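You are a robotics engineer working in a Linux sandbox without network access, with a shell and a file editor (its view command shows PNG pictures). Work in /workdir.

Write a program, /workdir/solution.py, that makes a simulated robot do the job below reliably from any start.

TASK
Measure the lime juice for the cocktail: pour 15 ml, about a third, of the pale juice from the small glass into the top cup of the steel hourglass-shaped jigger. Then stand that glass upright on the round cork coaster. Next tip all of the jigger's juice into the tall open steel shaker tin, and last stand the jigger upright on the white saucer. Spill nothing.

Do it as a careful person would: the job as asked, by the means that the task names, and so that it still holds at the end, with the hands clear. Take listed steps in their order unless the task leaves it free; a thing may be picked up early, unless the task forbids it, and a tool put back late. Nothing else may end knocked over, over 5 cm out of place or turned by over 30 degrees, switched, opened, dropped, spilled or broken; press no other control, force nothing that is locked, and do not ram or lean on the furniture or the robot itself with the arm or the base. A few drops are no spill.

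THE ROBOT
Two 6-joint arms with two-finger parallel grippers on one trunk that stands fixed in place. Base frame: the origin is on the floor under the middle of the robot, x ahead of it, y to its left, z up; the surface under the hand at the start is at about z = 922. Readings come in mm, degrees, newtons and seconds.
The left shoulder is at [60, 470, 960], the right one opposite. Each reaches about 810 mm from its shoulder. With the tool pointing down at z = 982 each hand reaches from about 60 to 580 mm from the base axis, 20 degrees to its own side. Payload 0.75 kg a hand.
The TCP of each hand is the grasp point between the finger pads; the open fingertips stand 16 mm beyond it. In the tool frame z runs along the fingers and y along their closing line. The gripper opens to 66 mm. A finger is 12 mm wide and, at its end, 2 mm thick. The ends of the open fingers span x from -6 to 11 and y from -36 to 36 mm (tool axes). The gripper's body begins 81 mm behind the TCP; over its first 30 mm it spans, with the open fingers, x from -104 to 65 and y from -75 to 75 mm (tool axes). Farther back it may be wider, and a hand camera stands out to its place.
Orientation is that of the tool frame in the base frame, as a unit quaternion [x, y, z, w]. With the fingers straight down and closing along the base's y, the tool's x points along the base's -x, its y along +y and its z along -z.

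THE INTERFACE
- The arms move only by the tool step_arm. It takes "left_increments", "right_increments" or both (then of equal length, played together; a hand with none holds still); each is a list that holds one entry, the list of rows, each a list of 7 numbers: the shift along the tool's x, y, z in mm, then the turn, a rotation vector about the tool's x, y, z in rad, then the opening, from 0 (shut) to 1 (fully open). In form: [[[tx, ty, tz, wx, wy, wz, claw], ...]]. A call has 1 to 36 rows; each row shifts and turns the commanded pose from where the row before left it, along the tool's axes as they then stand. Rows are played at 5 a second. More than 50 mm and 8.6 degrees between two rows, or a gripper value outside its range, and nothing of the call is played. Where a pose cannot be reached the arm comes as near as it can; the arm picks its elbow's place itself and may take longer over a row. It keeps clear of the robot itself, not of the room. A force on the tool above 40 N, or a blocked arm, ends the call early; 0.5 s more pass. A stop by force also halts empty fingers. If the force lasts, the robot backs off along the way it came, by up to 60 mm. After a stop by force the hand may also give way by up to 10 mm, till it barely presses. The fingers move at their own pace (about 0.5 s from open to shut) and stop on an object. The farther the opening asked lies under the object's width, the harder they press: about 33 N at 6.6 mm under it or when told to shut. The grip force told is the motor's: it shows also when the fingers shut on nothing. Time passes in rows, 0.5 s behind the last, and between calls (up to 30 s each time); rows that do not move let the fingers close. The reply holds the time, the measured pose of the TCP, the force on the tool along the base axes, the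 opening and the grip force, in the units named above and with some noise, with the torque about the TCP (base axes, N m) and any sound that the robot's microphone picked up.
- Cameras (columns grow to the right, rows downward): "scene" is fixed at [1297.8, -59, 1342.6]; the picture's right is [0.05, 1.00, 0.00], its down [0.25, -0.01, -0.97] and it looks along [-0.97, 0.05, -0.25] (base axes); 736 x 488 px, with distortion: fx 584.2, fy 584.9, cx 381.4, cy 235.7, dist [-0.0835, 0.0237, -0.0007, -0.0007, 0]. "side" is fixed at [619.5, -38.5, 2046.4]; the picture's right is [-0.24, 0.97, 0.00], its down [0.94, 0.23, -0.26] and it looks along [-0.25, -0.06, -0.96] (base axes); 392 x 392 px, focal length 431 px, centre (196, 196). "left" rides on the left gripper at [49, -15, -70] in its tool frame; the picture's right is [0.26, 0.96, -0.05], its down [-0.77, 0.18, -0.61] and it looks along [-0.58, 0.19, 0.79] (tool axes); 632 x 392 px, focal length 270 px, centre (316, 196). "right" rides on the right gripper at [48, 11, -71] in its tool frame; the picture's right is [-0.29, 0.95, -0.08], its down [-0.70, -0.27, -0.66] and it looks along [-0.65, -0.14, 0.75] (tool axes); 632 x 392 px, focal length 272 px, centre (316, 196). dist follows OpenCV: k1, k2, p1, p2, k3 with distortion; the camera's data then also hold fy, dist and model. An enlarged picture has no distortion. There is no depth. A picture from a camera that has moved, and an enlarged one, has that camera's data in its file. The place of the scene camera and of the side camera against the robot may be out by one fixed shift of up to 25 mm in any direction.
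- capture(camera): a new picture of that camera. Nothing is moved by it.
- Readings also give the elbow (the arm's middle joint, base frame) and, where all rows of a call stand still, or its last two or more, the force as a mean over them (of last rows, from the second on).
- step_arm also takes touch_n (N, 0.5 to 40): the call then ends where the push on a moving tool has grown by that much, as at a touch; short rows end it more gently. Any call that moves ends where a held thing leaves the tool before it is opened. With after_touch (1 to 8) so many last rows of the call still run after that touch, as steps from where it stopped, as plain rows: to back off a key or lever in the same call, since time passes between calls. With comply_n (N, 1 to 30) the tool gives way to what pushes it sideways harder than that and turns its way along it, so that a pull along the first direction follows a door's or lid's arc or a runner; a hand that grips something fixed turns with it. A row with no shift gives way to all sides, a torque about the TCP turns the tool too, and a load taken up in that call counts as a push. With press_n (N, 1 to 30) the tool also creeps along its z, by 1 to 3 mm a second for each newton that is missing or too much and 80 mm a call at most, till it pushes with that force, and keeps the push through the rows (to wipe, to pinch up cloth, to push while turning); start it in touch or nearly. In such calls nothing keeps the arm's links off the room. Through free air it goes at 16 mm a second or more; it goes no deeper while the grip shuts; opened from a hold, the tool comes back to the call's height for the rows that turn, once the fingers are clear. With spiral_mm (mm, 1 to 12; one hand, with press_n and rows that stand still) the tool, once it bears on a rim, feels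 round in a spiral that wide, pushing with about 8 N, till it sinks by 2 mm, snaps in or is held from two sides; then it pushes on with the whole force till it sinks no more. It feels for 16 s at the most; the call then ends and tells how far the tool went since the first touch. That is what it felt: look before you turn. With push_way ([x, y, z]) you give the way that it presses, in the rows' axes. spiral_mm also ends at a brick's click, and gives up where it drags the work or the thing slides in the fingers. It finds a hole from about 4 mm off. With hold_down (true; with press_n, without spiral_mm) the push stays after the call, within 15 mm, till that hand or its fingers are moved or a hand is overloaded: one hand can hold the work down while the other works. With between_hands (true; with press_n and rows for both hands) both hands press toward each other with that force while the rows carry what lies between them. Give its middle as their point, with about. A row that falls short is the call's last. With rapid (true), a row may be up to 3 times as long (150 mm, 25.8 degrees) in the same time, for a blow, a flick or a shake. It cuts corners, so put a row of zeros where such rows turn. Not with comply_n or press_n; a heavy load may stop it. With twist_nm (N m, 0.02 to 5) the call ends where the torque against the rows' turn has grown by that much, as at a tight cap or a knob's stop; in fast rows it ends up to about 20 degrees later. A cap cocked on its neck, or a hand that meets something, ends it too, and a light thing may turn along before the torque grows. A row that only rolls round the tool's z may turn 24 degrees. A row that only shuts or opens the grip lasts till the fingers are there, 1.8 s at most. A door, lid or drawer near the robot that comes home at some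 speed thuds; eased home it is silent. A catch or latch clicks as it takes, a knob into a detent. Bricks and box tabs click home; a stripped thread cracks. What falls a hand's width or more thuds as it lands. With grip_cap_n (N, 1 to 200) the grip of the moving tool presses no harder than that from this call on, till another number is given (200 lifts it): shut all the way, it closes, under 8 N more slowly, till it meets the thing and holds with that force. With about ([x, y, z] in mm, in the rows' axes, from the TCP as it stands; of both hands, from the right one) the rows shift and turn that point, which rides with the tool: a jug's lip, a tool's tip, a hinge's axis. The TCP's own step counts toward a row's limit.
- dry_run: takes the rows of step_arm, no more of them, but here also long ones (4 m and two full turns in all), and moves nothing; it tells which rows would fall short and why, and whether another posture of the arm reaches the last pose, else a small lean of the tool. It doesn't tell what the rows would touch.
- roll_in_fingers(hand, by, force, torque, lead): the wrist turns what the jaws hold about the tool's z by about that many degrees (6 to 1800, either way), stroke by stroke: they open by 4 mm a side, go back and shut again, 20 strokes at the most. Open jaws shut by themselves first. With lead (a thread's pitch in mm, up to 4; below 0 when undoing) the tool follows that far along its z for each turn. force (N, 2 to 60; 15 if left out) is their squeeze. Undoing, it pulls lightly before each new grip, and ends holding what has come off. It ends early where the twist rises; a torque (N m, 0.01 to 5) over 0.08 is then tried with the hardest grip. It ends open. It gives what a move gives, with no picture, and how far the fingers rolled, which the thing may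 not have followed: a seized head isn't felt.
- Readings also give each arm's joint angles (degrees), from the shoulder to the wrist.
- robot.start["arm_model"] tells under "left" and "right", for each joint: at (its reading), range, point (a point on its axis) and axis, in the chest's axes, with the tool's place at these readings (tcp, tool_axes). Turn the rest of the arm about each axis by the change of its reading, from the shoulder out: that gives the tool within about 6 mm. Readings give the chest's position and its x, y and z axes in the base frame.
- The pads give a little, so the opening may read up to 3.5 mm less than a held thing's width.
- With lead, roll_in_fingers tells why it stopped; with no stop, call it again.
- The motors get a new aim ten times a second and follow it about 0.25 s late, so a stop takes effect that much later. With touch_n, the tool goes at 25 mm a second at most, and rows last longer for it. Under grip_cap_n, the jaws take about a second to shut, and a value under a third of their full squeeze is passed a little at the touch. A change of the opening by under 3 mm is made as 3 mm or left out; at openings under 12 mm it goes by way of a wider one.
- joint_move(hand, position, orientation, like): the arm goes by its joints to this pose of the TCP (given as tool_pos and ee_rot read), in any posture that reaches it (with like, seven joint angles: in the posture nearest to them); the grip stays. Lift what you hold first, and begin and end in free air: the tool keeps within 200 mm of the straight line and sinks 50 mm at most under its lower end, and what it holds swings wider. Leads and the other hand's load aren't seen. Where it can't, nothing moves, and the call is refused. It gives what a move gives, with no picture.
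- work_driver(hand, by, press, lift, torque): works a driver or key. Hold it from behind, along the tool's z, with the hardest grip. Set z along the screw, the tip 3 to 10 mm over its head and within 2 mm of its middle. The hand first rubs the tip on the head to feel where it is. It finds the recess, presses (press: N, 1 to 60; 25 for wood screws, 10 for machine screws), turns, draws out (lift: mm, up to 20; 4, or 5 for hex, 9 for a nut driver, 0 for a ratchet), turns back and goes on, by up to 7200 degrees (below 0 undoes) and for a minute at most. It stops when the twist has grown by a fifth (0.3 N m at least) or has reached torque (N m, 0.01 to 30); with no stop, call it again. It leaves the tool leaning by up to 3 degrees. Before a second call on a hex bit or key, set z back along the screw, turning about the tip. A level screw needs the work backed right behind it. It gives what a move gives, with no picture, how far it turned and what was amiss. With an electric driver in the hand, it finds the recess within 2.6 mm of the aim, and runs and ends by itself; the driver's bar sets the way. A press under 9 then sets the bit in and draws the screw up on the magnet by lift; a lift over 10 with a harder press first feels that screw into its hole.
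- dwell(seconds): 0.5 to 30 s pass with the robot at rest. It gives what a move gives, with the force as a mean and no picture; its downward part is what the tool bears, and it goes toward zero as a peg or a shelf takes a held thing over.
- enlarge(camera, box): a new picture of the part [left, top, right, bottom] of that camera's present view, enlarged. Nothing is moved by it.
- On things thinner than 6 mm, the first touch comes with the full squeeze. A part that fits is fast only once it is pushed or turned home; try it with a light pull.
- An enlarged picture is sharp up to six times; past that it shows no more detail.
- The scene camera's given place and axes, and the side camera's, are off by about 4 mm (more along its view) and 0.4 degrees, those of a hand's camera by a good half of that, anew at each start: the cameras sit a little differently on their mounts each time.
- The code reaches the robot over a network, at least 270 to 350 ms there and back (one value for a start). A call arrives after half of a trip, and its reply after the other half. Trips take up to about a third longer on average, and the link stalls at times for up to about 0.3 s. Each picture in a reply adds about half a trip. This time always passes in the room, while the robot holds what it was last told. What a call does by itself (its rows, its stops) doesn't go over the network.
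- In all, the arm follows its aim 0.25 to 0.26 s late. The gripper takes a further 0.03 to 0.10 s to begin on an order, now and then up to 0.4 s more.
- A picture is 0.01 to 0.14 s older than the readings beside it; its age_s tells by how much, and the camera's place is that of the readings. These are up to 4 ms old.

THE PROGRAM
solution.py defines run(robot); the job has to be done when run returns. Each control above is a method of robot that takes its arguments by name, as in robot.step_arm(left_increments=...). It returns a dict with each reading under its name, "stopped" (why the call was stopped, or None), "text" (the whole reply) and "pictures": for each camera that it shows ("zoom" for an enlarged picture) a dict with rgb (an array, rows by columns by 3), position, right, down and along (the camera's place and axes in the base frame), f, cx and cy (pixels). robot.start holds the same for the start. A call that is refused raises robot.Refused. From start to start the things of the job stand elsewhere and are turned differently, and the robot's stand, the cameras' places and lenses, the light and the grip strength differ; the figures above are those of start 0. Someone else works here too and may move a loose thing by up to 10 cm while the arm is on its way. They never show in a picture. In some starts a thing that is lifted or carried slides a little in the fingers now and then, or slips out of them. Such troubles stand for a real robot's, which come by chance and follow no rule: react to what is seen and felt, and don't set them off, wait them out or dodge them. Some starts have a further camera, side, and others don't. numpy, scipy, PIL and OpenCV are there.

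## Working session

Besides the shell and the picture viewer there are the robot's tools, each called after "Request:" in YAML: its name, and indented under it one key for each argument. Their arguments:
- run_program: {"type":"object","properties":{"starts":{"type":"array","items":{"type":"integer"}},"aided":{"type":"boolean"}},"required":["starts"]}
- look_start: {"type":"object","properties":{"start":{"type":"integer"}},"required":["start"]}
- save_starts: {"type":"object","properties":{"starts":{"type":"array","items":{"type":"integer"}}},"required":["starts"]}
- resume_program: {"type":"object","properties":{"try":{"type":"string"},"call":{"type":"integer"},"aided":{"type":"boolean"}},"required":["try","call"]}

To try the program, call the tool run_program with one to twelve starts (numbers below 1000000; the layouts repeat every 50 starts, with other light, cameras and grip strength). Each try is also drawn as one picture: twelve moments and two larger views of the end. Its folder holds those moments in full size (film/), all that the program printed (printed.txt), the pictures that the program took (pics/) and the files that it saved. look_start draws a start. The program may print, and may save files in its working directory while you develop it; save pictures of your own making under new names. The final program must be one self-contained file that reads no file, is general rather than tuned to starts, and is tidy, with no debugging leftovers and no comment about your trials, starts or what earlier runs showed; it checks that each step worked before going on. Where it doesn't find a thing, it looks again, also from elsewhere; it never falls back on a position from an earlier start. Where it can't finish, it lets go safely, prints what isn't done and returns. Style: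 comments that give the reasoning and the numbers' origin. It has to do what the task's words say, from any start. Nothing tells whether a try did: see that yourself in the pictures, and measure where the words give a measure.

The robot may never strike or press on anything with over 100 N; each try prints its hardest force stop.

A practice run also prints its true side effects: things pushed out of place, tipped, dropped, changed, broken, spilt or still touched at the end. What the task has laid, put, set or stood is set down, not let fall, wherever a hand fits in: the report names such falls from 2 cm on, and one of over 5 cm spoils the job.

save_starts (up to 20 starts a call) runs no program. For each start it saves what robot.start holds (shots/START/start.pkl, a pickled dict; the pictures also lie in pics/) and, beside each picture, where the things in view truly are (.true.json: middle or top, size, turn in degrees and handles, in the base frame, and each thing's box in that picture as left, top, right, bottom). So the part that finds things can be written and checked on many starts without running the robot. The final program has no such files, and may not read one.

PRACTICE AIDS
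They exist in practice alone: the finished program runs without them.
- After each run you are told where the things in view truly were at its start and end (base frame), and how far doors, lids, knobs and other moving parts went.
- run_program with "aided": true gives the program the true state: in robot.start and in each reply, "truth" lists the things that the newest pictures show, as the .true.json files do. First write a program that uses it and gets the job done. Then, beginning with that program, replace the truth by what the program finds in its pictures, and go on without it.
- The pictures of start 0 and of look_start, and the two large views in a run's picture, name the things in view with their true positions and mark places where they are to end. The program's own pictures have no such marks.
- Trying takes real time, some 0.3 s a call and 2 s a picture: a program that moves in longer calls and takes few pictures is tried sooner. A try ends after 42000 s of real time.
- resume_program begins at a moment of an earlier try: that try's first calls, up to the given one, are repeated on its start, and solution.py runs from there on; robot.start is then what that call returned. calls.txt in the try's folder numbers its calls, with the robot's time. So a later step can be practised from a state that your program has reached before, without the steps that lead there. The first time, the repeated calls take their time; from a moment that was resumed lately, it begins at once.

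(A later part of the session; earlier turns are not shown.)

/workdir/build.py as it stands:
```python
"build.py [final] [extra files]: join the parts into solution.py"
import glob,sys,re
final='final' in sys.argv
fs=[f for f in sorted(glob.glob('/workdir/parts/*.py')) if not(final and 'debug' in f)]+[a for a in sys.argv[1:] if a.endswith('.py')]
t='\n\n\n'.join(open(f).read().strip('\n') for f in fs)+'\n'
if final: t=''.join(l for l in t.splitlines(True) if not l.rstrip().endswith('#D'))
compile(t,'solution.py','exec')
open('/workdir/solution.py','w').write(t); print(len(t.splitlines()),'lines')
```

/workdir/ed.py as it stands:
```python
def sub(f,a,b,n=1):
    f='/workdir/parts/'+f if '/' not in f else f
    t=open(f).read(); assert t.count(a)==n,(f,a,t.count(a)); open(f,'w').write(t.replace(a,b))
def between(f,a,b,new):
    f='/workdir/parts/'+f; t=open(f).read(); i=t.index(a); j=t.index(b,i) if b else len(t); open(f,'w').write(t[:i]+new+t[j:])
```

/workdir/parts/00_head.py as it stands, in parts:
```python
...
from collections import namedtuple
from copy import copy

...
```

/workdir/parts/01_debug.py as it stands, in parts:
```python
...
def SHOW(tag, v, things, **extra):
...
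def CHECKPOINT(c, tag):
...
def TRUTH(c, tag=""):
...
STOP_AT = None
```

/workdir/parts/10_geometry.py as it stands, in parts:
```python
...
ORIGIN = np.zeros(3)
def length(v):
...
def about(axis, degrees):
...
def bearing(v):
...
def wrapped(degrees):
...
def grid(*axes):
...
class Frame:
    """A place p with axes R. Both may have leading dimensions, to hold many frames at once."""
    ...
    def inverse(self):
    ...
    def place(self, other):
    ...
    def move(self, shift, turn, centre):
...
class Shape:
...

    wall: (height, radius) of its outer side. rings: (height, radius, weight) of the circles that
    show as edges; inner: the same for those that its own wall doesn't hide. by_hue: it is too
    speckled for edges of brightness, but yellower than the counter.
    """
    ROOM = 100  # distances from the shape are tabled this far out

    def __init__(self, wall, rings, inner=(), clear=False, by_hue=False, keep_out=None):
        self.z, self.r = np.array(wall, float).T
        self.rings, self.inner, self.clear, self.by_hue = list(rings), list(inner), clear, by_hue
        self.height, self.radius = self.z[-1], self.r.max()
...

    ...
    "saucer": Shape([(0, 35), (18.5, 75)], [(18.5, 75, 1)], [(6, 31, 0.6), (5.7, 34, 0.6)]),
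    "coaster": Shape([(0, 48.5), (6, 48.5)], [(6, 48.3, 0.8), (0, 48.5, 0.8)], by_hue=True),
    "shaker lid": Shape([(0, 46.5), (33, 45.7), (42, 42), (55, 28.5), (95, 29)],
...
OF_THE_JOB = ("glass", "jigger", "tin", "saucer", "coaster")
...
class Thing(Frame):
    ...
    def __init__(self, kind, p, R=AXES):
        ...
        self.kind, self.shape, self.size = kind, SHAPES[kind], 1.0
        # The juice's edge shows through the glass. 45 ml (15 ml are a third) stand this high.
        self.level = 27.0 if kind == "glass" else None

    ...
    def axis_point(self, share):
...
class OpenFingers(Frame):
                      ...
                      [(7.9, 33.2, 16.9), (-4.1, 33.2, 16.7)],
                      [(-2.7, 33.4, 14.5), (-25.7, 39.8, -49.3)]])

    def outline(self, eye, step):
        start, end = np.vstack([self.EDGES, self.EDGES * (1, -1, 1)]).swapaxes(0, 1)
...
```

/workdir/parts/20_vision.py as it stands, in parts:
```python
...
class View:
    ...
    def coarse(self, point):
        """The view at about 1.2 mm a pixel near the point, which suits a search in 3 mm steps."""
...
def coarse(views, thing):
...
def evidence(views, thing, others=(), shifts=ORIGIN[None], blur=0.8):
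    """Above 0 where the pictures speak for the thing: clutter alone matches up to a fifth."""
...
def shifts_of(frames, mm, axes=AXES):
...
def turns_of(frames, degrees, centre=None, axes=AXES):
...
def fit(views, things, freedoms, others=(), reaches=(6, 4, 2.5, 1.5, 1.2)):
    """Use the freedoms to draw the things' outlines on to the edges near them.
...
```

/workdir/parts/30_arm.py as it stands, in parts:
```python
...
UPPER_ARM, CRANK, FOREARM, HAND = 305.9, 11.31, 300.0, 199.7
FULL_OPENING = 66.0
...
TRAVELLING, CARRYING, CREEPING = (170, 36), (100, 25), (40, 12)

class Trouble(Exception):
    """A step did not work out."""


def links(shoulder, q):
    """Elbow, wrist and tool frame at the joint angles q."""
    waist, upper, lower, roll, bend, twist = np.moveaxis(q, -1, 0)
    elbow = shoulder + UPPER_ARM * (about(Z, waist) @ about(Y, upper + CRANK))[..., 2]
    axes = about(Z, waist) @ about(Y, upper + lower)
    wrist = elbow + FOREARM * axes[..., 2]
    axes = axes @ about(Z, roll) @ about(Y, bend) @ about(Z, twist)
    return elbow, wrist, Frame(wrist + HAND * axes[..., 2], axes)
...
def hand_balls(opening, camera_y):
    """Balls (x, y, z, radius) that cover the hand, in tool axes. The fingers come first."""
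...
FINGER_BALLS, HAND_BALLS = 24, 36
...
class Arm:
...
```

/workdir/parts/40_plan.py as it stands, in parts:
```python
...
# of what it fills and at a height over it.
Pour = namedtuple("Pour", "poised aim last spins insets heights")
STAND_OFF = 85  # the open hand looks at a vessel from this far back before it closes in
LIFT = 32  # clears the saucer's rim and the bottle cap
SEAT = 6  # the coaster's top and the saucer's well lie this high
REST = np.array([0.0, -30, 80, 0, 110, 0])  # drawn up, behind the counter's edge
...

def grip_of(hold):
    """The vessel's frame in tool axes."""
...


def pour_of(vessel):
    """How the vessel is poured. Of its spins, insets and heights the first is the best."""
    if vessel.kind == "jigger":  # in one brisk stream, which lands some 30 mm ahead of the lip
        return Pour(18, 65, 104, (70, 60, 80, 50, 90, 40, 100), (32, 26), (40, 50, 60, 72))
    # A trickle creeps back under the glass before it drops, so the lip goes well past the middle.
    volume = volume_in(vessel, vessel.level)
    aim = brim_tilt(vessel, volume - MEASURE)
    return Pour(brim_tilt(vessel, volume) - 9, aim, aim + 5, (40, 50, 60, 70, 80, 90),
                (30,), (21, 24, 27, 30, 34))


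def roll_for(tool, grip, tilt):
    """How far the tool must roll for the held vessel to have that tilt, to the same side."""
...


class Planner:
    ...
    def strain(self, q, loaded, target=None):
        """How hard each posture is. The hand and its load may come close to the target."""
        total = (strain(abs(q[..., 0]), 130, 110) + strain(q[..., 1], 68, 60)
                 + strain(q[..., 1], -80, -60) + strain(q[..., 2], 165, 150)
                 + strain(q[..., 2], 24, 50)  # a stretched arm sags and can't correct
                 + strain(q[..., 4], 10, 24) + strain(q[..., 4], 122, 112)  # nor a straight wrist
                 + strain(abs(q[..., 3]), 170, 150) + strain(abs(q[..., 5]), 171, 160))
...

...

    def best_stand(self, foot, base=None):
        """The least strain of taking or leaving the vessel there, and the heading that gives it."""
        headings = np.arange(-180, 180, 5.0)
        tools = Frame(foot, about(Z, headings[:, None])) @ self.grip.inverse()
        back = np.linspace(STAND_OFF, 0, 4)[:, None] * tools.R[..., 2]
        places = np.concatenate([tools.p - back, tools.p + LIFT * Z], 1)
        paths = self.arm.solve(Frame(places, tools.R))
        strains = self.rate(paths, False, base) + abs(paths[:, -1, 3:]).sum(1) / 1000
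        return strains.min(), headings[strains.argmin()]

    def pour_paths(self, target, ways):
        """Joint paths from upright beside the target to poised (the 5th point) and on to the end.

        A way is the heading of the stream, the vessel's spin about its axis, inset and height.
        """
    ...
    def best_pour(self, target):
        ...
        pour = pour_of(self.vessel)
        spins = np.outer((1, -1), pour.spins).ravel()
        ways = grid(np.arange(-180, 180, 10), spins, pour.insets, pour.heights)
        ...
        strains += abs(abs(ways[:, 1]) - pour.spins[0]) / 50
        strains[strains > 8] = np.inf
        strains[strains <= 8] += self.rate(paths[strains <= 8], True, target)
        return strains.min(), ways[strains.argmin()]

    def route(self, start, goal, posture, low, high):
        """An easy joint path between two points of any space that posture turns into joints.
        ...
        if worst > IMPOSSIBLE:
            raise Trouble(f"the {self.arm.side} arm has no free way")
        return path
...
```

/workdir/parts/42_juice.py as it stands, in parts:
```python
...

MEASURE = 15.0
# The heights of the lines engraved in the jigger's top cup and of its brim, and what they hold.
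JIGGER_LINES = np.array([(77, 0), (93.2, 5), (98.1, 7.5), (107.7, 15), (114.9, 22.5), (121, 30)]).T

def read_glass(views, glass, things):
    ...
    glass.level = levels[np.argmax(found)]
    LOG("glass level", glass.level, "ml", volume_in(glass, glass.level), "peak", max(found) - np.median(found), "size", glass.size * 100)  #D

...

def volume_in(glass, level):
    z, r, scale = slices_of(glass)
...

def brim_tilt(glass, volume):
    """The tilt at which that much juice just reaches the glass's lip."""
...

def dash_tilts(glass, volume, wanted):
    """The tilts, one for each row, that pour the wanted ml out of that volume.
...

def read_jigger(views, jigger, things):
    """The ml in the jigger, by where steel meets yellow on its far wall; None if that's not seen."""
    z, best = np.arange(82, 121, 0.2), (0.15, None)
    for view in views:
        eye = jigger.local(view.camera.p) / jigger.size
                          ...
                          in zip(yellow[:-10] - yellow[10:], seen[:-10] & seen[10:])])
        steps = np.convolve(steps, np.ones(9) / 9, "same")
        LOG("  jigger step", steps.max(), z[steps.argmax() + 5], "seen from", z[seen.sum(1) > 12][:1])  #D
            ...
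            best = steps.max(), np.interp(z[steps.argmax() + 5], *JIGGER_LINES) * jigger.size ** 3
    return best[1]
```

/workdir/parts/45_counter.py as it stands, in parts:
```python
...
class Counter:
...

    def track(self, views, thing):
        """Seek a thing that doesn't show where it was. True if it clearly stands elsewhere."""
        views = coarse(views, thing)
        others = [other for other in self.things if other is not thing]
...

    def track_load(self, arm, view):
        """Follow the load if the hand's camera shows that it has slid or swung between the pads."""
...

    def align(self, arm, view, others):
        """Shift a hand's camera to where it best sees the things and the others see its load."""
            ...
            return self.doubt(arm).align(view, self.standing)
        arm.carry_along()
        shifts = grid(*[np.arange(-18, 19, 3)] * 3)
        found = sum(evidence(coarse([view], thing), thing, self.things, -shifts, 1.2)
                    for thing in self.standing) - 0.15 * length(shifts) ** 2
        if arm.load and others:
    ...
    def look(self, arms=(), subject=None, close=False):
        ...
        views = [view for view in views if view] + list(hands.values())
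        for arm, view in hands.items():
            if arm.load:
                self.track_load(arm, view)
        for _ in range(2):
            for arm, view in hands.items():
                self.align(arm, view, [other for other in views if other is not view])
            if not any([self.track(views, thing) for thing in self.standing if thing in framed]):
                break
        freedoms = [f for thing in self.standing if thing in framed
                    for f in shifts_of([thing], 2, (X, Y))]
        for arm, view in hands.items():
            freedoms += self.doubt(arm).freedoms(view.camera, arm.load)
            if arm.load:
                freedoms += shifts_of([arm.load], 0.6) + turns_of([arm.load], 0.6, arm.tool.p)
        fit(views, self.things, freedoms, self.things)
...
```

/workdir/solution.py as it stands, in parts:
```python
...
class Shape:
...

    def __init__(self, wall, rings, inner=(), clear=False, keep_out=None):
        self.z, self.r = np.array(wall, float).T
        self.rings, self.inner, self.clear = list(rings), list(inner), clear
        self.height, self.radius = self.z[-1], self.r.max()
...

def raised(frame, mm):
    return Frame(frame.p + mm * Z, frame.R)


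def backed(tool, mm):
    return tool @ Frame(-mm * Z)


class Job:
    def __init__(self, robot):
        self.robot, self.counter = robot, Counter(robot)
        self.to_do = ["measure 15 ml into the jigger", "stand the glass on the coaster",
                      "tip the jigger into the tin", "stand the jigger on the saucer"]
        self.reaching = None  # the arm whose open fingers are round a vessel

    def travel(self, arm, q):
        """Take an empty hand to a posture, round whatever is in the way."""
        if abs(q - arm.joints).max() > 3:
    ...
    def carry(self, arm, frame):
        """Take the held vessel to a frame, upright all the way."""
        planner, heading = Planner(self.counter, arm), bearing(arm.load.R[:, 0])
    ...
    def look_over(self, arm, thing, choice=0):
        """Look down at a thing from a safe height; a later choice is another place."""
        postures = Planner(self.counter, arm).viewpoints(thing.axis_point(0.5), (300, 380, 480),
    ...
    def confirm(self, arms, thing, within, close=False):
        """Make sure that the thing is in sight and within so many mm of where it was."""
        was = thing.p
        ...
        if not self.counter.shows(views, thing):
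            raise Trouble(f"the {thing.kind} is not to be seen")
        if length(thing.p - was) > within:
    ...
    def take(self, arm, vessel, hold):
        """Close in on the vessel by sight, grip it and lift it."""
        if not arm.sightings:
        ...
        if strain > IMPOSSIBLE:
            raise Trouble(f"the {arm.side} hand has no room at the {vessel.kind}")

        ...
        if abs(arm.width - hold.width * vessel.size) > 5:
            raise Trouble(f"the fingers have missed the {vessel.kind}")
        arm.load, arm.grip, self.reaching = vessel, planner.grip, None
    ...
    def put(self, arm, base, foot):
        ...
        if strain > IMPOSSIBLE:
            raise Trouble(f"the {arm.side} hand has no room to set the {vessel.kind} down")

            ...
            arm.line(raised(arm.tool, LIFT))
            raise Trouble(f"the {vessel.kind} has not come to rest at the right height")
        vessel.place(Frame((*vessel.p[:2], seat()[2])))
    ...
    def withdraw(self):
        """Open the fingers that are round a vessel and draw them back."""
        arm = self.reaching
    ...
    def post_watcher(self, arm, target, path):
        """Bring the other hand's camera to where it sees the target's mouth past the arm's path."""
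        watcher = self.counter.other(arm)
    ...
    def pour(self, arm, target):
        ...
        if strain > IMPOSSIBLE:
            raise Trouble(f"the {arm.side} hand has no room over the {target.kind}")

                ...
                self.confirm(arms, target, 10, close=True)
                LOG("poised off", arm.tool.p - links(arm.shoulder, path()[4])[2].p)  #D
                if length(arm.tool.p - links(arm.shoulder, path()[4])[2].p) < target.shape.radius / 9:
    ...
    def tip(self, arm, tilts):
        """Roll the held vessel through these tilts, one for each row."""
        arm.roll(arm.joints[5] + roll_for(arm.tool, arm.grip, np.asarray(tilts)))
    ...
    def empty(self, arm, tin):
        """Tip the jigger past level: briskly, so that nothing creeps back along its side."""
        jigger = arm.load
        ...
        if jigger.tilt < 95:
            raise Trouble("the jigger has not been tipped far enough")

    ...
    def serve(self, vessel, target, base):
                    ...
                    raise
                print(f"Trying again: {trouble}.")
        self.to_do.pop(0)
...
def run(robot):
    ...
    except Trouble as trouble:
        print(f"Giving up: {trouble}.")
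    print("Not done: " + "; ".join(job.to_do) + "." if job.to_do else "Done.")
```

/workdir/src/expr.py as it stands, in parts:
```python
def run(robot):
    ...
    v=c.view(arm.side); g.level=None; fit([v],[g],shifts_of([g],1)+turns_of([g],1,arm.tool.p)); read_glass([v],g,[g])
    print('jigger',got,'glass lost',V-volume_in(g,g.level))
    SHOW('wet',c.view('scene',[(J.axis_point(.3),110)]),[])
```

```bash
cd /workdir && python3 - <<'EOF'
from ed import *
P='40_plan.py'
sub(P,'''LIFT = 32  # clears the saucer's rim and the bottle cap
''','')
sub(P,'''def grip_of(hold):''','''def raised(frame, mm):
    return Frame(frame.p + mm * Z, frame.R)


def backed(tool, mm, slope=0):
    """The tool drawn back, so many degrees more steeply than along its own axis."""
    return Frame(tool(-mm * about(Y, slope)[..., 2]), tool.R)


def lifted(tool):
    """High enough to clear the saucer's rim, and a little nearer, to spare the arm's reach."""
    return backed(raised(tool, 25), 18)


def grip_of(hold):''')
between(P,'def pour_of','def roll_for','''def pour_of(vessel):
    """How the vessel is poured. Of its insets and heights the first is the best."""
    if vessel.kind == "jigger":  # in one brisk stream, which lands some 30 mm ahead of the lip
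        return Pour(18, 65, 104, (32, 26), (40, 50, 60, 72))
    # The glass's thin stream lands about 4 mm ahead, in a mouth of 44 mm.
    brim = brim_tilt(vessel, volume_in(vessel))
    return Pour(brim - 8, brim + 5, brim + 9, (21,), (17, 20, 23, 26, 30))


''')
between(P,'        total = (strain(abs(q[..., 0])','                 + strain(q[..., 4], 10','''        span = (UPPER_ARM + FOREARM) * np.cos(np.radians(q[..., 2] - CRANK) / 2)
        total = (strain(abs(q[..., 0]), 130, 110) + strain(q[..., 1], 68, 60)
                 + strain(q[..., 1], -80, -60) + strain(q[..., 2], 165, 150)
                 + strain(span, 603, 570)  # a stretched arm sags and can't correct
''')
between(P,'    def best_stand','    def pour_paths','''    def best_stand(self, foot, base=None):
        """The least strain of taking or leaving the vessel there, and its heading and slope."""
        ways = grid(np.arange(-180, 180, 4), (0, -25, 25, 50))
        heading, slope = ways.T
        tools = Frame(foot, about(Z, heading)) @ self.grip.inverse()
        steps = [backed(tools, mm, slope) for mm in np.linspace(STAND_OFF, 0, 4)]
        places = np.stack([step.p for step in steps + [raised(tools, 12), lifted(tools)]], 1)
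        paths = self.arm.solve(Frame(places, tools.R[:, None]))
        # From a steep slope the hand's camera sees less of the vessel.
        strains = (self.rate(paths, False, base) + abs(paths[:, -1, 3:]).sum(1) / 1000
                   + (slope / 45) ** 2)
        return strains.min(), *ways[strains.argmin()]

''')
between(P,'        spins = np.outer((1, -1), pour.spins)','        strains[strains > 8]','''        spins = np.outer((1, -1), np.arange(40, 101, 10)).ravel()
        ways = grid(np.arange(-180, 180, 10), spins, pour.insets, pour.heights)
        paths, swerves = self.pour_paths(target, ways)
        # A stream that swerves or falls far may miss a narrow mouth, and it must miss the fingers.
        worse = ways[:, 3] - pour.heights[0] + pour.insets[0] - ways[:, 2]
        strains = (swerves ** 2 + 120 * worse) / target.shape.radius ** 2
        shape, fingers = self.vessel.shape, hand_balls(self.width, 0)[:FINGER_BALLS]
        lips = self.grip(about(Z, -ways[:, 1:2]) @ (shape.r[-1], 0, shape.height))
        strains += strain((length(lips - fingers[:, :3]) - fingers[:, 3]).min(1), 3, 26)
''')
sub(P,'ways[strains.argmin()]\n\n    def route','ways[strains.argmin()]\n\n    def route')
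J='42_juice.py'
sub(J,'volume_in(glass, glass.level), "peak"','volume_in(glass), "peak"')
between(J,'def volume_in','def brim_tilt','''def volume_in(glass):
    z, r, scale = slices_of(glass)
    return np.interp(glass.level, z, np.cumsum(np.pi * r ** 2) * scale)


''')
between(J,'def dash_tilts','def read_jigger','''def dose_tilts(glass, wanted):
    """The tilts, one for each row, that pour the wanted ml in a thin, even stream.

    As over a round weir, the flow grows with the square of what stands above the lip: it was
    measured as 0.032 ml a second per ml². A thicker stream clings to the glass and runs down it.
    """
    rows = max(3, round(5 * wanted / FLOW))
    above = np.sqrt(5 * wanted / (rows + 1) / 0.032)  # tipping in and out adds a row's worth
    steady = brim_tilt(glass, volume_in(glass) - above - np.linspace(0, wanted, rows))
    return np.r_[steady[0] - (9, 7.5, 6, 4.5, 3.3, 2.2, 1.1), steady, steady[-1] - (1.5, 3, 5, 7)]


''')
sub(J,'MEASURE = 15.0\n','MEASURE = 15.0\nFLOW = 3.0  # ml a second\n')
sub(J,'''def read_jigger(views, jigger, things):
    """The ml in the jigger, by where steel meets yellow on its far wall; None if that's not seen."""
    z, best = np.arange(82, 121, 0.2), (0.15, None)
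''','''def read_jigger(views, jigger, things, expected):
    """The ml in the jigger, by where steel meets yellow on its far wall.

    Mirrored things make such edges too, so it is sought only near what is expected. Where none
    shows there, as under 8 ml in the cup's shade, the expected amount is taken.
    """
    z, best = np.arange(82, 121, 0.2), (0.08, expected)
    volumes = np.interp(z[5:-5], *JIGGER_LINES) * jigger.size ** 3
''')
between(J,'        steps = np.convolve','    return best[1]','''        steps = np.convolve(steps, np.ones(9) / 9, "same") * (abs(volumes - expected + 1) < 4)
        LOG("  jigger step", steps.max(), volumes[steps.argmax()], "seen from", z[seen.sum(1) > 12][:1])  #D
        best = max(best, (steps.max(), volumes[steps.argmax()]))
''')
C='45_counter.py'
between(C,'    def track_load','    def align','''    def track_load(self, arm, views):
        """Follow the load if the views, the first its hand's, show that it has slid or swung."""
        load, tool = arm.load, views[0].camera @ arm.mount.inverse()
        slides = grid(np.arange(-20, 21, 2), [0], np.arange(-14, 15, 2)) @ tool.R.T
        # The hand's camera alone can hardly tell a small swing from a slide.
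        swings = np.arange(-24, 25, 4 if views[1:] else 12)

        def moved(slide, swing):
            trial = copy(load)
            trial.move(slide, np.radians(swing) * tool.R[:, 1], tool.p)
            return trial

        costs = 0.7 * length(slides) + 2.5 * abs(swings)[:, None]  # a small move is likelier
        found = [evidence(coarse(views, load), moved(ORIGIN, swing), self.standing, slides, 1.2)
                 for swing in swings] - costs
        picks = [np.unravel_index(k, costs.shape)
                 for k in (costs.argmin(), *np.argsort(-found, None)[:6])]
        trials = [moved(slides[j], swings[i]) for i, j in picks]
        for trial in trials:
            fit(views[:1], [trial], shifts_of([trial], 0.6), reaches=(2, 1.5, 1, 0.7))
        gains = [evidence(views, trial, self.standing)[0] + found[pick]
                 for trial, pick in zip(trials, picks)]
        slid = max(gains) > gains[0] + 40
        k = np.argmax(gains); LOG("  load", len(views), swings[picks[k][0]], slides[picks[k][1]] @ tool.R, max(gains) - gains[0], "SLID" if slid else "")  #D
        if slid:
            load.place(trials[np.argmax(gains)])
            arm.grip = tool.inverse() @ load
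        return slid

''')
between(C,'''        for arm, view in hands.items():
            if arm.load:
                self.track_load''','''        freedoms = [f for thing''','''        for _ in range(2):
            changes = []
            for arm, view in hands.items():
                others = [other for other in views if other is not view]
                self.align(arm, view, others)
                if arm.load:
                    changes.append(self.track_load(arm, [view] + others))
            changes += [self.track(views, thing) for thing in self.standing if thing in framed]
            if not any(changes):
                break
''')
sub(C,'''        arm.carry_along()
        shifts = grid''','''        arm.carry_along()
        if arm.load:
            self.track_load(arm, [view])
        shifts = grid''')
sub(C,'shifts_of([arm.load], 0.6) + turns_of([arm.load], 0.6, arm.tool.p)','shifts_of([arm.load], 0.5) + turns_of([arm.load], 0.2, arm.tool.p)')
sub(C,'''

    def track(self''','''
    def track(self''')
sub('30_arm.py','''class Trouble(Exception):
    """A step did not work out."""
''','''class Trouble(Exception):
    """A step did not work out; unseen is the thing that was not found, if that is why."""

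    def __init__(self, text, unseen=None):
        super().__init__(text)
        self.unseen = unseen


class NoRoom(Trouble):
    """The arm can't do it with the hold that it has."""
''')
sub(P,'raise Trouble(f"the {self.arm.side} arm has no free way")','raise NoRoom(f"the {self.arm.side} arm has no free way")')
EOF
cat > parts/60_job.py <<'EOF'
# ---------------------------------------------------------------------------------------------
# The job
# ---------------------------------------------------------------------------------------------

ATTEMPTS = 8  # at each of the two vessels


class Job:
    def __init__(self, robot):
        self.robot, self.counter = robot, Counter(robot)
        self.poured, self.emptied = 0.0, False  # the ml in the jigger; whether they're in the tin
        self.tilt_error = 0.0  # by how much the glass has proved steeper than it was seen to be
        self.full = None  # the ml in the glass before the first pour
        self.reaching = None  # the arm whose open fingers are round a vessel, and its slope out

    def travel(self, arm, q):
        """Take an empty hand to a posture, round whatever is in the way."""
        if abs(q - arm.joints).max() > 3:
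            path = Planner(self.counter, arm).route(arm.joints, q, lambda joints: joints,
                                                    (-40, -40, -40, -60, -40, -60),
                                                    (40, 10, 30, 60, 40, 60))
            arm.follow(path, TRAVELLING)

    def carry(self, arm, frame):
        """Take the held vessel to a frame, upright all the way."""
        planner, heading = Planner(self.counter, arm), bearing(arm.load.R[:, 0])
        goal = np.r_[frame.p, heading + wrapped(bearing(frame.R[:, 0]) - heading)]
        arm.follow(planner.route(np.r_[arm.load.p, heading], goal,
                                 lambda places: planner.holding(upright(places)),
                                 (-150, -150, 0, -50), (150, 150, 250, 50)), CARRYING)

    def look_over(self, arm, thing, choice=0):
        """Look down at a thing from a safe height; a later choice is another place."""
        postures = Planner(self.counter, arm).viewpoints(thing.axis_point(0.5), (300, 380, 480),
                                                         (55, 45, 65, 35))
        self.travel(arm, postures[min(8 * choice, len(postures) - 1)])
        self.counter.look([arm], thing)
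        self.travel(arm, REST)

    def confirm(self, arms, thing, within, close=False):
        """Make sure that the thing is in sight and within so many mm of where it was."""
        was = thing.p
        views = self.counter.look(arms, thing, close)
        if not self.counter.shows(views, thing):
            raise Trouble(f"the {thing.kind} is not to be seen", thing)
        if length(thing.p - was) > within:
            raise Trouble(f"the {thing.kind} is not where it was")
        return views

    def take(self, arm, vessel, hold):
        """Close in on the vessel by sight, grip it and lift it."""
        planner = Planner(self.counter, arm, vessel, hold)
        strain, heading, slope = planner.best_stand(vessel.p)
        if strain > IMPOSSIBLE:
            raise Trouble(f"the {arm.side} hand has no room at the {vessel.kind}")

        def short_by(mm):
            return backed(Frame(vessel.p, about(Z, heading)) @ planner.grip.inverse(), mm, slope)

        self.travel(arm, arm.solve(short_by(STAND_OFF)))
        self.confirm([arm], vessel, 15)
        # The open fingers clear the glass by 4 mm a side, so look again just short of it.
        self.reaching = arm, slope
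        arm.line(short_by(48), within=2.5)
        views = self.confirm([arm], vessel, 10)
        if vessel.level:
            read_glass(views, vessel, self.counter.things)
        arm.line(short_by(40), within=2.5)
        arm.line(short_by(0), within=1.5)
        arm.set_opening(hold.width + 3)  # a short last stroke doesn't jolt it
        arm.set_opening(0)
        LOG("width", arm.width, hold.width * vessel.size, "slope", slope)  #D
        if abs(arm.width - hold.width * vessel.size) > 5:
            raise Trouble(f"the fingers have missed the {vessel.kind}")
        arm.load, arm.grip, self.reaching = vessel, planner.grip, None
        arm.line(lifted(arm.tool), within=8)
        self.confirm([arm], vessel, 30)

    def put(self, arm, base=None, foot=None):
        """Stand the held vessel on the base, or else on the counter with its foot there."""
        vessel = arm.load

        def seat():
            return base.p + SEAT * Z if base else foot

        strain, heading, slope = Planner(self.counter, arm).best_stand(seat(), base)
        LOG("put", strain, heading, slope)  #D
        if strain > IMPOSSIBLE:
            raise NoRoom(f"the {arm.side} hand has no room to set the {vessel.kind} down")

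        def seated():
            return Frame(seat(), about(Z, heading)) @ arm.grip.inverse()

        self.carry(arm, lifted(seated()) @ arm.grip)
        for height, within in ((12, 15), (6, 10)):
            self.confirm([arm], base or vessel, within)
            arm.line(raised(seated(), height), within=2)
        arm.lower()
        LOG("lowered", vessel.p - seat(), vessel.tilt); TRUTH(self.counter)  #D
        if abs(vessel.p[2] - seat()[2]) > 7:
            raise Trouble(f"the {vessel.kind} has not come to rest at the right height")
        vessel.place(Frame((*vessel.p[:2], seat()[2])))
        arm.load, self.reaching = None, (arm, slope)
        self.withdraw()
        self.confirm([arm], vessel, 15)

    def put_aside(self, arm):
        """Stand the held vessel wherever on the counter that is easiest."""
        planner = Planner(self.counter, arm)
        self.put(arm, foot=min(free_spots(self.counter, arm.load),
                               key=lambda spot: planner.best_stand(spot)[0]))

    def withdraw(self):
        """Open the fingers that are round a vessel and draw them back."""
        if self.reaching:
            (arm, slope), self.reaching = self.reaching, None
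            arm.set_opening(FULL_OPENING)
            arm.line(backed(raised(arm.tool, 4), STAND_OFF, slope))

    def post_watcher(self, arm, target, path):
        """Bring the other hand's camera to where it sees the target's mouth past the arm's path."""
        watcher = self.counter.other(arm)
        planner = Planner(self.counter, watcher)
        centres, radii = arm.balls(path[[0, 4, -1]], arm.width)
        planner.other += list(zip(centres[1:].reshape(-1, 3), np.tile(radii, 2)))[1::2]
        load = (links(arm.shoulder, path[0])[2] @ arm.grip)(np.outer((20, 55), Z))
        blockers = np.vstack([centres[0], load]), np.r_[radii, 30, 30]
        self.travel(watcher, planner.viewpoints(target.axis_point(0.95), (180, 230, 290, 360, 450),
                                                (45, 35, 55, 65, 28), blockers)[0])
        return watcher

    def bring_to(self, arm, target):
        """Carry the held vessel to the target's side. Gives the pour's path, ever up to date."""
        strain, way = Planner(self.counter, arm).best_pour(target)
        LOG("pour", strain, way)  #D
        if strain > IMPOSSIBLE:
            raise NoRoom(f"the {arm.side} hand has no room over the {target.kind}")

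        def path():
            return Planner(self.counter, arm).pour_paths(target, way[None])[0][0]

        self.carry(arm, raised(links(arm.shoulder, path()[0])[2] @ arm.grip, 10))
        return path

    @contextmanager
    def poised(self, arms, target, path):
        """Poise the lip of the first arm's vessel over the target by sight; right it afterward."""
        arm = arms[0]
        try:
            arm.follow(path()[:5], CREEPING)
            for _ in range(4):
                arm.settle(path()[4], 1.5)
                self.confirm(arms, target, 10, close=True)
                off = arm.tool.p - links(arm.shoulder, path()[4])[2].p
                LOG("poised off", off)  #D
                if length(off) < target.shape.radius / 9:
                    break
            CHECKPOINT(self.counter, arm.load.kind + ("2" if arm.load.level and self.poured else ""))  #D
            if STOP_AT == arm.load.kind: import os; os._exit(0)  #D
            yield
        finally:
            arm.follow(path()[4::-1], CARRYING)

    def tip(self, arm, tilts):
        """Roll the held vessel through these tilts, one for each row."""
        arm.roll(arm.joints[5] + roll_for(arm.tool, arm.grip, np.asarray(tilts)))

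    def measure(self, arm, jigger):
        """Pour most of the measure, read the jigger, and top it up: too much can't be undone."""
        glass, path = arm.load, self.bring_to(arm, jigger)
        arms = [arm, self.post_watcher(arm, jigger, path())]
        self.read(arms, jigger)
        for _ in range(4):
            if self.poured > MEASURE - SHORTFALL:
                return
            aim = MEASURE if self.poured else MEASURE - 2.5
            with self.poised(arms, jigger, path):
                tilts = dose_tilts(glass, aim - self.poured) - self.tilt_error
                LOG("dose", aim - self.poured, "from", glass.tilt, tilts[[0, 7, -5]])  #D
                self.tip(arm, tilts)
                SHOW("flow", self.counter.view("scene", [(jigger.axis_point(1.05), 55)]), self.counter.things); TRUTH(self.counter)  #D
            self.read(arms, jigger)
            self.tilt_error += (self.poured - aim) / ML_PER_DEGREE
            SHOW("wet", self.counter.view(arms[1].side, [(jigger.axis_point(.3), 110)]), [])  #D
        raise Trouble("the jigger doesn't fill")

    def read(self, arms, jigger):
        """See what the upright glass has lost, and from close views what the jigger holds."""
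        counter, glass = self.counter, arms[0].load
        self.robot.dwell(seconds=2)  # till the juice has stopped sloshing
        read_glass(self.confirm(arms, jigger, 15), glass, counter.things)
        if self.full is None:
            self.full = volume_in(glass)
            return
        views = [counter.view(name, [(jigger.axis_point(0.85), 45)])
                 for name in ("scene", arms[1].side)]
        views = [view for view in views if view]
        for view in views:
            view.camera = copy(view.camera)
            fit([view], [jigger], shifts_of([view.camera], 2), counter.things, (5, 3, 2, 1))
            SHOW("read", view, counter.things)  #D
        self.poured = read_jigger(views, jigger, counter.things, self.full - volume_in(glass))
        LOG("POURED", self.poured, "glass lost", self.full - volume_in(glass))  #D

    def empty(self, arm, tin):
        """Tip the jigger past level: briskly, so that nothing creeps back along its side."""
        jigger, path = arm.load, self.bring_to(arm, tin)
        self.confirm([arm], tin, 15)
        with self.poised([arm], tin, path):
            self.tip(arm, np.linspace(jigger.tilt, pour_of(jigger).last, 8)[1:])
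            self.robot.dwell(seconds=2)
            self.confirm([arm], jigger, 15, close=True)
            SHOW("empty", self.counter.view("scene", [(jigger.axis_point(.8), 70)]), self.counter.things)  #D
            self.emptied = jigger.tilt > 95
        if not self.emptied:
            raise Trouble("the jigger has not been tipped far enough")

    def recover(self, trouble, attempt):
        """Get the hands clear after a trouble, and look from elsewhere for what wasn't seen."""
        counter = self.counter
        for arm in counter.arms.values():
            if arm.load:
                arm.set_opening(0)
                if arm.width < 10:  # it has slipped out
                    arm.load.place(Frame((*arm.load.axis_point(0.5)[:2], counter.z)))
                    arm.load, self.reaching = None, (arm, 0)
                elif arm.load.p[2] < counter.z + 25:
                    arm.line(lifted(arm.tool))
        self.withdraw()
        holding = [arm for arm in counter.arms.values() if arm.load]
        free = [arm for arm in counter.arms.values() if not arm.load]
        counter.look(holding)
        for arm in free:
            self.travel(arm, REST)
        if holding and isinstance(trouble, NoRoom):
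            self.put_aside(holding[0])
        if getattr(trouble, "unseen", None):
            self.look_over(free[attempt % len(free)], trouble.unseen, attempt // 2)

    def stands_on(self, vessel, base):
        return vessel in self.counter.standing and length(vessel.p - base.p) < 20

    def serve(self, vessel, target, base):
        """Pour from the vessel into the target unless that is done, then stand it on the base."""
        counter, leg, trouble, attempt = self.counter, None, None, 0
        pour = self.measure if vessel.level else self.empty

        def due():
            return self.poured <= MEASURE - SHORTFALL if vessel.level else not self.emptied

        while trouble or due() or not self.stands_on(vessel, base):
            try:
                if trouble:
                    self.recover(trouble, attempt)
                    trouble = None
                elif vessel in counter.standing:
                    for arm in counter.arms.values():
                        self.travel(arm, REST)
                    counter.look()
                    leg = next_leg(counter, vessel, target if due() else None, base)
                    self.take(leg.arm, vessel, leg.hold)
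                elif leg.pours and due():
                    pour(leg.arm, target)
                else:
                    self.travel(counter.other(leg.arm), REST)
                    self.put(leg.arm, base if leg.foot is None else None, leg.foot)
            except (Trouble, self.robot.Refused) as error:
                trouble, attempt = error, attempt + 1
                LOG("TROUBLE", trouble)  #D
                if attempt == ATTEMPTS:
                    raise
                print(f"Trying again: {trouble}.")

    def work(self):
        counter = self.counter
        counter.survey()
        glass, jigger, tin, saucer, coaster = (counter[kind] for kind in OF_THE_JOB)
        self.travel(counter.arms["left"], REST)
        self.look_over(counter.arms["right"], jigger)  # its reach can be planned once it has seen
        for _ in range(2):  # the second time only if something has been disturbed meanwhile
            self.serve(glass, jigger, coaster)
            self.serve(jigger, tin, saucer)
            for arm in counter.arms.values():
                self.travel(arm, REST)
            counter.look()

    def let_go(self):
        """Stand down what is still held and draw the hands back, as far as that can be done."""
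        for arm in self.counter.arms.values():
            with suppress(Trouble, self.robot.Refused):
                self.withdraw()
                if arm.load:
                    self.put_aside(arm)
                self.travel(arm, REST)

    def undone(self):
        """The steps that are not done."""
        found = {thing.kind: thing for thing in self.counter.things}
        glass, jigger, _, saucer, coaster = map(found.get, OF_THE_JOB)
        steps = {f"measure 15 ml (the jigger got {self.poured:.0f})": abs(self.poured - MEASURE) < 3,
                 "stand the glass on the coaster": coaster and self.stands_on(glass, coaster),
                 "tip the jigger into the tin": self.emptied,
                 "stand the jigger on the saucer": saucer and self.stands_on(jigger, saucer)}
        return [step for step, done in steps.items() if not done]


def run(robot):
    job = Job(robot)
    try:
        job.work()
    except (Trouble, robot.Refused) as trouble:
        print(f"Giving up: {trouble}.")
        job.let_go()
    undone = job.undone()
    print(f"Not done: {'; '.join(undone)}." if undone else f"Done, with {job.poured:.1f} ml.")
EOF
python3 - <<'EOF'
from ed import *
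sub('00_head.py','from copy import copy','from contextlib import contextmanager, suppress\nfrom copy import copy')
sub('42_juice.py','FLOW = 3.0  # ml a second\n','''SHORTFALL = 1.2  # less than this is not topped up: it is about what one spurt brings
FLOW = 3.0  # ml a second
ML_PER_DEGREE = 2.7  # what the glass gives for each degree of tilt, by brim_tilt
''')
EOF
python3 build.py && (python3 t8.py 'range(0,40,2)' > o1 & python3 t8.py 'range(1,40,2)' > o2; wait; cat o1 o2 | sed 's/\[[ 0-9.-]* 9[0-9][0-9]\. *\]//g; s/  */ /g' | awk '$3>4.5 || /TROUBLE/' | cut -c1-200)
```

```text
1759 linesTraceback (most recent call last):
  File "/workdir/t8.py", line 21, in <module>
    c=Counter(Fake(s)); c.things=F; c.z=c['glass'].p[2]
  File "/workdir/parts/45_counter.py", line 26, in __init__
    fit([View(self.pictures[side], arm.mount)], [OpenFingers()],
    ~~~^^^^^^^^^^^^^^^^^^^^^^^^^^^^^^^^^^^^^^^^^^^^^^^^^^^^^^^^^
        shifts_of([arm.mount], 2.5), reaches=(8, 6, 4, 3, 2))
        ^^^^^^^^^^^^^^^^^^^^^^^^^^^^^^^^^^^^^^^^^^^^^^^^^^^^^
  File "/workdir/parts/20_vision.py", line 200, in fit
    thing.shape.by_hue)
    ^^^^^^^^^^^
AttributeError: 'OpenFingers' object has no attribute 'shape'
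Traceback (most recent call last):
  File "/workdir/t8.py", line 21, in <module>
    c=Counter(Fake(s)); c.things=F; c.z=c['glass'].p[2]
  File "/workdir/parts/45_counter.py", line 26, in __init__
    fit([View(self.pictures[side], arm.mount)], [OpenFingers()],
    ~~~^^^^^^^^^^^^^^^^^^^^^^^^^^^^^^^^^^^^^^^^^^^^^^^^^^^^^^^^^
  File "/workdir/parts/20_vision.py", line 200, in fit
    thing.shape.by_hue)
    ^^^^^^^^^^^
AttributeError: 'OpenFingers' object has no attribute 'shape'
```

```bash
cd /workdir && python3 - <<'EOF'
from ed import *
G='10_geometry.py'
sub(G,', by_hue=True)',')')
sub(G,'clear=False, by_hue=False, keep_out=None):','clear=False, keep_out=None):')
sub(G,'self.rings, self.inner, self.clear, self.by_hue = list(rings), list(inner), clear, by_hue','self.rings, self.inner, self.clear = list(rings), list(inner), clear')
sub(G,''' by_hue: it is too
    speckled for edges of brightness, but yellower than the counter.
''','\n')
sub(G,'''        # The juice's edge shows''','''        # Cork is too speckled for edges of brightness, but it is yellower than the counter.
        self.by_hue = kind == "coaster"
        # The juice's edge shows''')
sub(G,'''(-25.7, 39.8, -49.3)]])
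''','''(-25.7, 39.8, -49.3)]])
    by_hue = False
''')
sub('20_vision.py','thing.shape.by_hue','thing.by_hue',2)
EOF
cat > plan_all.sh <<'EOF'
python3 t8.py 'range(0,40,2)' > o1 & python3 t8.py 'range(1,40,2)' > o2; wait; cat o1 o2 | sed 's/\[[ 0-9.-]* 9[0-9][0-9]\. *\]//g; s/  */ /g' | awk '$3>5 || /TROUBLE/' | cut -c1-200
EOF
python3 build.py && bash plan_all.sh
```

```text
1761 linesTraceback (most recent call last):
Traceback (most recent call last):
  File "/workdir/t8.py", line 27, in <module>
    leg=next_leg(c,c[v],target,c[b])
  File "/workdir/t8.py", line 27, in <module>
    leg=next_leg(c,c[v],target,c[b])
  File "/workdir/parts/40_plan.py", line 260, in next_leg
    pours = np.array([planner.best_pour(target)[0] if target and is_firm else np.inf
                      ~~~~~~~~~~~~~~~~~^^^^^^^^
  File "/workdir/parts/40_plan.py", line 260, in next_leg
    pours = np.array([planner.best_pour(target)[0] if target and is_firm else np.inf
                      ~~~~~~~~~~~~~~~~~^^^^^^^^
  File "/workdir/parts/40_plan.py", line 166, in best_pour
    pour = pour_of(self.vessel)
  File "/workdir/parts/40_plan.py", line 60, in pour_of
    return Pour(brim - 8, brim + 5, brim + 9, (21,), (17, 20, 23, 26, 30))
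  File "/workdir/parts/40_plan.py", line 166, in best_pour
    pour = pour_of(self.vessel)
  File "/workdir/parts/40_plan.py", line 60, in pour_of
    return Pour(brim - 8, brim + 5, brim + 9, (21,), (17, 20, 23, 26, 30))
TypeError: Pour.__new__() missing 1 required positional argument: 'heights'
TypeError: Pour.__new__() missing 1 required positional argument: 'heights'
```

```bash
cd /workdir && sed -i 's/poised aim last spins insets/poised aim last insets/' parts/40_plan.py && python3 build.py && bash plan_all.sh
```

```text
1761 lines
2 TROUBLE no arm has room to handle the jigger 9s
10 jigger 12.4 (0, 12) right (16, 74, 17) take 0.3 pour 6.7 put 0.2 [-60. 60. 32. 72.] jigger 0.2 (0, 1) left (34, 74, 17) take 0.1 pour inf put 0.1 10s
12 glass 6.5 (0, 1) left (32, 35, 58) take 5.6 pour 0.5 put 0.4 [-150. 40. 21. 17.] 16s
18 jigger 5.9 (0, 1) right (10, 74, 17) take 1.7 pour 1.6 put 2.5 [-70. 70. 32. 40.] 9s
20 glass 7.8 (0, 1) left (22, 45, 57) take 5.6 pour 1.2 put 1.0 [-140. 40. 21. 20.] 11s
24 glass 21.6 (7, 1) right (70, 45, 57) take 9.3 pour 999999999.7 put 4.3 glass 3.0 (0, 1) left (32, 35, 58) take 2.1 pour 0.5 put 0.3 [-150. 40. 21. 17.] 17s
26 jigger 5.2 (0, 1) right (22, 74, 17) take 0.2 pour 4.8 put 0.2 [-80. 60. 32. 72.] 8s
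36 jigger 7.2 (0, 1) right (40, 74, 17) take 0.8 pour 1.1 put 5.4 [-70. 70. 32. 40.] 14s
3 jigger 9.1 (0, 1) right (16, 74, 17) take 0.2 pour 4.6 put 4.2 [-60. 60. 32. 72.] 11s
5 jigger 5.5 (0, 1) right (40, 74, 17) take 0.5 pour 2.2 put 2.8 [100. -80. 32. 50.] 11s
13 jigger 272.6 (0, 0) right (22, 74, 17) take 0.2 pour 0.1 put 0.2 [ 60. -80. 32. 40.] jigger 267.0 (0, 1) right (28, 104, 35) take 1.2 pour inf put 265.8 17s
21 jigger 6.3 (0, 1) left (10, 74, 17) take 1.0 pour 3.9 put 1.4 [-130. 90. 26. 40.] 11s
31 jigger 8.6 (0, 11) right (22, 74, 17) take 0.2 pour 2.5 put 0.2 [-80. 60. 32. 50.] jigger 0.7 (0, 1) left (22, 74, 17) take 0.2 pour inf put 0.5 9s
35 jigger 7.5 (0, 14) right (22, 74, 17) take 0.2 pour 1.8 put 0.2 [-80. 70. 32. 40.] jigger 0.2 (0, 1) left (28, 74, 17) take 0.1 pour inf put 0.1 12s
37 glass 15.7 (0, 1) right (60, 45, 57) take 6.9 pour 1.8 put 7.0 [150. -40. 21. 20.] 15s
```

Request:
run_program:
  starts: [1,3,18,4]
  aided: true

```text
start 1: the simulator could not run this start; take another

start 3: the simulator could not run this start; take another

start 18: the simulator could not run this start; take another

start 4: the simulator could not run this start; take another
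```

```bash
cd /workdir && cat > sm.sh <<'EOF'
for d in runs/$1*; do echo == $d; grep -E "${2:-leg|pour |dose|POURED|TROUBLE|STOP|SLID|MOVED|lowered}" $d/log.txt | sed 's/  */ /g; s/^\[[0-9]*\] //; s/Hold(pitch=//; s/height=//; s/, width=[0-9]*)//' | cut -c1-150; done
EOF
bash sm.sh 024 "leg|pour |dose|POURED|TROUBLE|STOP|SLID|MOVED|lowered|step"; for d in runs/024*; do grep -o "TILT [0-9]* mine [0-9.]*" $d/log.txt | awk '{printf "%s/%s ",$2,$4}'; echo; done
```

```text
== runs/024*
grep: runs/024*/log.txt: No such file or directory
grep: runs/024*/log.txt: No such file or directory
```

Request:
run_program:
  starts: [51,53,68]
  aided: true

```text
start 51: the program ran to its end; ended at 355 s after 198 calls; force stops 0; side effects: none; picture: runs/025_start51/film.png
truly, at the start (base frame, mm): lime juice glass middle [297.0, -160.0, 960.0], turned -1.0 degrees; jigger middle [389.0, -32.0, 985.0], turned -35.0 degrees; coaster top [337.0, 118.0, 929.0], turned -27.0 degrees; shaker tin middle [493.0, -209.0, 1007.0], turned 14.0 degrees; salt saucer top [589.0, -28.0, 930.0], turned 14.0 degrees; garnish board middle [352.0, 450.0, 947.0], turned 94.0 degrees; egg middle [402.0, 437.0, 959.0], turned -41.0 degrees; mezcal bottle middle [475.0, -376.0, 1099.0], turned -122.0 degrees; orange liqueur bottle middle [355.0, -313.0, 1033.0], turned 112.0 degrees; bottle pourer middle [475.0, -376.0, 1296.0], turned -122.0 degrees; terracotta dish middle [473.0, 402.0, 959.0], turned 92.0 degrees; lime wheel middle [463.0, 564.0, 942.0], turned 117.0 degrees; lime middle [366.0, 674.0, 947.0], turned 120.0 degrees; cutting board middle [519.0, 472.0, 932.0], turned 93.0 degrees; martini glass middle [455.0, 238.0, 1006.0], turned 123.0 degrees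; lime wheel middle [521.0, 566.0, 942.0], turned 92.0 degrees
truly, at the end (base frame, mm): lime juice glass middle [337.0, 111.0, 965.0], turned 35.0 degrees; jigger middle [592.0, -28.0, 991.0], turned -53.0 degrees; coaster top [338.0, 118.0, 929.0], turned -27.0 degrees; shaker tin middle [493.0, -209.0, 1007.0], turned 14.0 degrees; salt saucer top [589.0, -27.0, 930.0], turned 14.0 degrees; bottle pourer middle [475.0, -376.0, 1296.0], turned -122.0 degrees; orange liqueur bottle middle [355.0, -313.0, 1033.0], turned 112.0 degrees; garnish board middle [352.0, 450.0, 947.0], turned 94.0 degrees; mezcal bottle middle [475.0, -376.0, 1099.0], turned -122.0 degrees; egg middle [402.0, 437.0, 959.0], turned -41.0 degrees; terracotta dish middle [473.0, 402.0, 959.0], turned 92.0 degrees; lime middle [366.0, 674.0, 947.0], turned 120.0 degrees; lime wheel middle [463.0, 564.0, 942.0], turned 117.0 degrees; martini glass middle [455.0, 238.0, 1006.0], turned 123.0 degrees; bottle cap middle [347.0, 218.0, 935.0], turned 103.0 degrees; ice cube middle [383.0, -783.0, 1013.0], turned 139.0 degrees
Not done: measure 15 ml (the jigger got 19).

start 53: the program ran to its end; ended at 370 s after 189 calls; force stops 0; side effects: none; picture: runs/025_start53/film.png
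truly, at the start (base frame, mm): lime juice glass middle [424.0, -60.0, 961.0], turned -9.0 degrees; jigger middle [523.0, 49.0, 986.0], turned -18.0 degrees; coaster top [439.0, 176.0, 931.0], turned 81.0 degrees; shaker tin middle [616.0, -202.0, 1008.0], turned -134.0 degrees; salt saucer top [654.0, 25.0, 932.0], turned 75.0 degrees; garnish board middle [395.0, 466.0, 949.0], turned 98.0 degrees; egg middle [446.0, 456.0, 961.0], turned -37.0 degrees; terracotta dish middle [519.0, 427.0, 961.0], turned 96.0 degrees; bottle cap middle [407.0, 295.0, 937.0], turned 73.0 degrees; lime wheel middle [498.0, 588.0, 943.0], turned 121.0 degrees; orange liqueur bottle middle [492.0, -274.0, 1034.0], turned 149.0 degrees; lime middle [425.0, 699.0, 949.0], turned 125.0 degrees; mezcal bottle middle [597.0, -358.0, 1100.0], turned 177.0 degrees; bottle pourer middle [597.0, -358.0, 1298.0], turned 177.0 degrees; cutting board middle [560.0, 500.0, 933.0], turned 97.0 degrees; martini glass middle [548.0, 277.0, 1008.0], turned 90.0 degrees
truly, at the end (base frame, mm): lime juice glass middle [439.0, 175.0, 967.0], turned 8.0 degrees; jigger middle [655.0, 27.0, 993.0], turned -13.0 degrees; coaster top [439.0, 176.0, 931.0], turned 81.0 degrees; shaker tin middle [616.0, -202.0, 1008.0], turned -134.0 degrees; salt saucer top [655.0, 25.0, 932.0], turned 74.0 degrees; garnish board middle [395.0, 466.0, 949.0], turned 98.0 degrees; egg middle [446.0, 456.0, 961.0], turned -37.0 degrees; bottle pourer middle [597.0, -358.0, 1298.0], turned 177.0 degrees; bottle cap middle [407.0, 295.0, 937.0], turned 73.0 degrees; terracotta dish middle [519.0, 427.0, 961.0], turned 96.0 degrees; orange liqueur bottle middle [492.0, -274.0, 1034.0], turned 149.0 degrees; lime wheel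 middle [498.0, 588.0, 943.0], turned 121.0 degrees; lime middle [425.0, 699.0, 949.0], turned 125.0 degrees; mezcal bottle middle [597.0, -358.0, 1100.0], turned 177.0 degrees; martini glass middle [548.0, 277.0, 1008.0], turned 90.0 degrees
Not done: measure 15 ml (the jigger got 50).

start 68: the program ran to its end; ended at 374 s after 203 calls; force stops 0; side effects: none; picture: runs/025_start68/film.png
truly, at the start (base frame, mm): lime juice glass middle [362.0, -86.0, 964.0], turned 3.0 degrees; jigger middle [470.0, -101.0, 989.0], turned -23.0 degrees; coaster top [391.0, 124.0, 934.0], turned -140.0 degrees; shaker tin middle [617.0, -135.0, 1011.0], turned -120.0 degrees; salt saucer top [588.0, -2.0, 934.0], turned 87.0 degrees; garnish board middle [366.0, 459.0, 951.0], turned 94.0 degrees; egg middle [416.0, 446.0, 964.0], turned -48.0 degrees; martini glass middle [459.0, 302.0, 1011.0], turned 61.0 degrees; terracotta dish middle [486.0, 410.0, 964.0], turned 92.0 degrees; lime wheel middle [479.0, 572.0, 946.0], turned 117.0 degrees; lime middle [394.0, 675.0, 952.0], turned 122.0 degrees; mezcal bottle middle [525.0, -288.0, 1103.0], turned -155.0 degrees; ice cube middle [435.0, -714.0, 1017.0], turned 150.0 degrees; bottle pourer middle [525.0, -288.0, 1301.0], turned -155.0 degrees; cutting board middle [533.0, 479.0, 936.0], turned 93.0 degrees; ice cube middle [478.0, -700.0, 1017.0], turned 73.0 degrees
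truly, at the end (base frame, mm): lime juice glass middle [389.0, 122.0, 970.0], turned 82.0 degrees; jigger middle [587.0, -2.0, 995.0], turned 14.0 degrees; coaster top [391.0, 124.0, 934.0], turned -140.0 degrees; shaker tin middle [617.0, -135.0, 1011.0], turned -120.0 degrees; salt saucer top [588.0, -2.0, 934.0], turned 87.0 degrees; garnish board middle [366.0, 459.0, 951.0], turned 94.0 degrees; bottle pourer middle [525.0, -288.0, 1301.0], turned -155.0 degrees; egg middle [416.0, 446.0, 964.0], turned -48.0 degrees; martini glass middle [459.0, 302.0, 1011.0], turned 61.0 degrees; terracotta dish middle [486.0, 410.0, 964.0], turned 92.0 degrees; ice cube middle [435.0, -714.0, 1017.0], turned 150.0 degrees; lime wheel middle [479.0, 572.0, 946.0], turned 117.0 degrees; lime middle [394.0, 675.0, 952.0], turned 122.0 degrees; mezcal bottle middle [525.0, -288.0, 1103.0], turned -155.0 degrees; orange liqueur bottle middle [386.0, -199.0, 1037.0], turned 113.0 degrees; ice cube middle [478.0, -700.0, 1017.0], turned 73.0 degrees
Done, with 17.6 ml.
```

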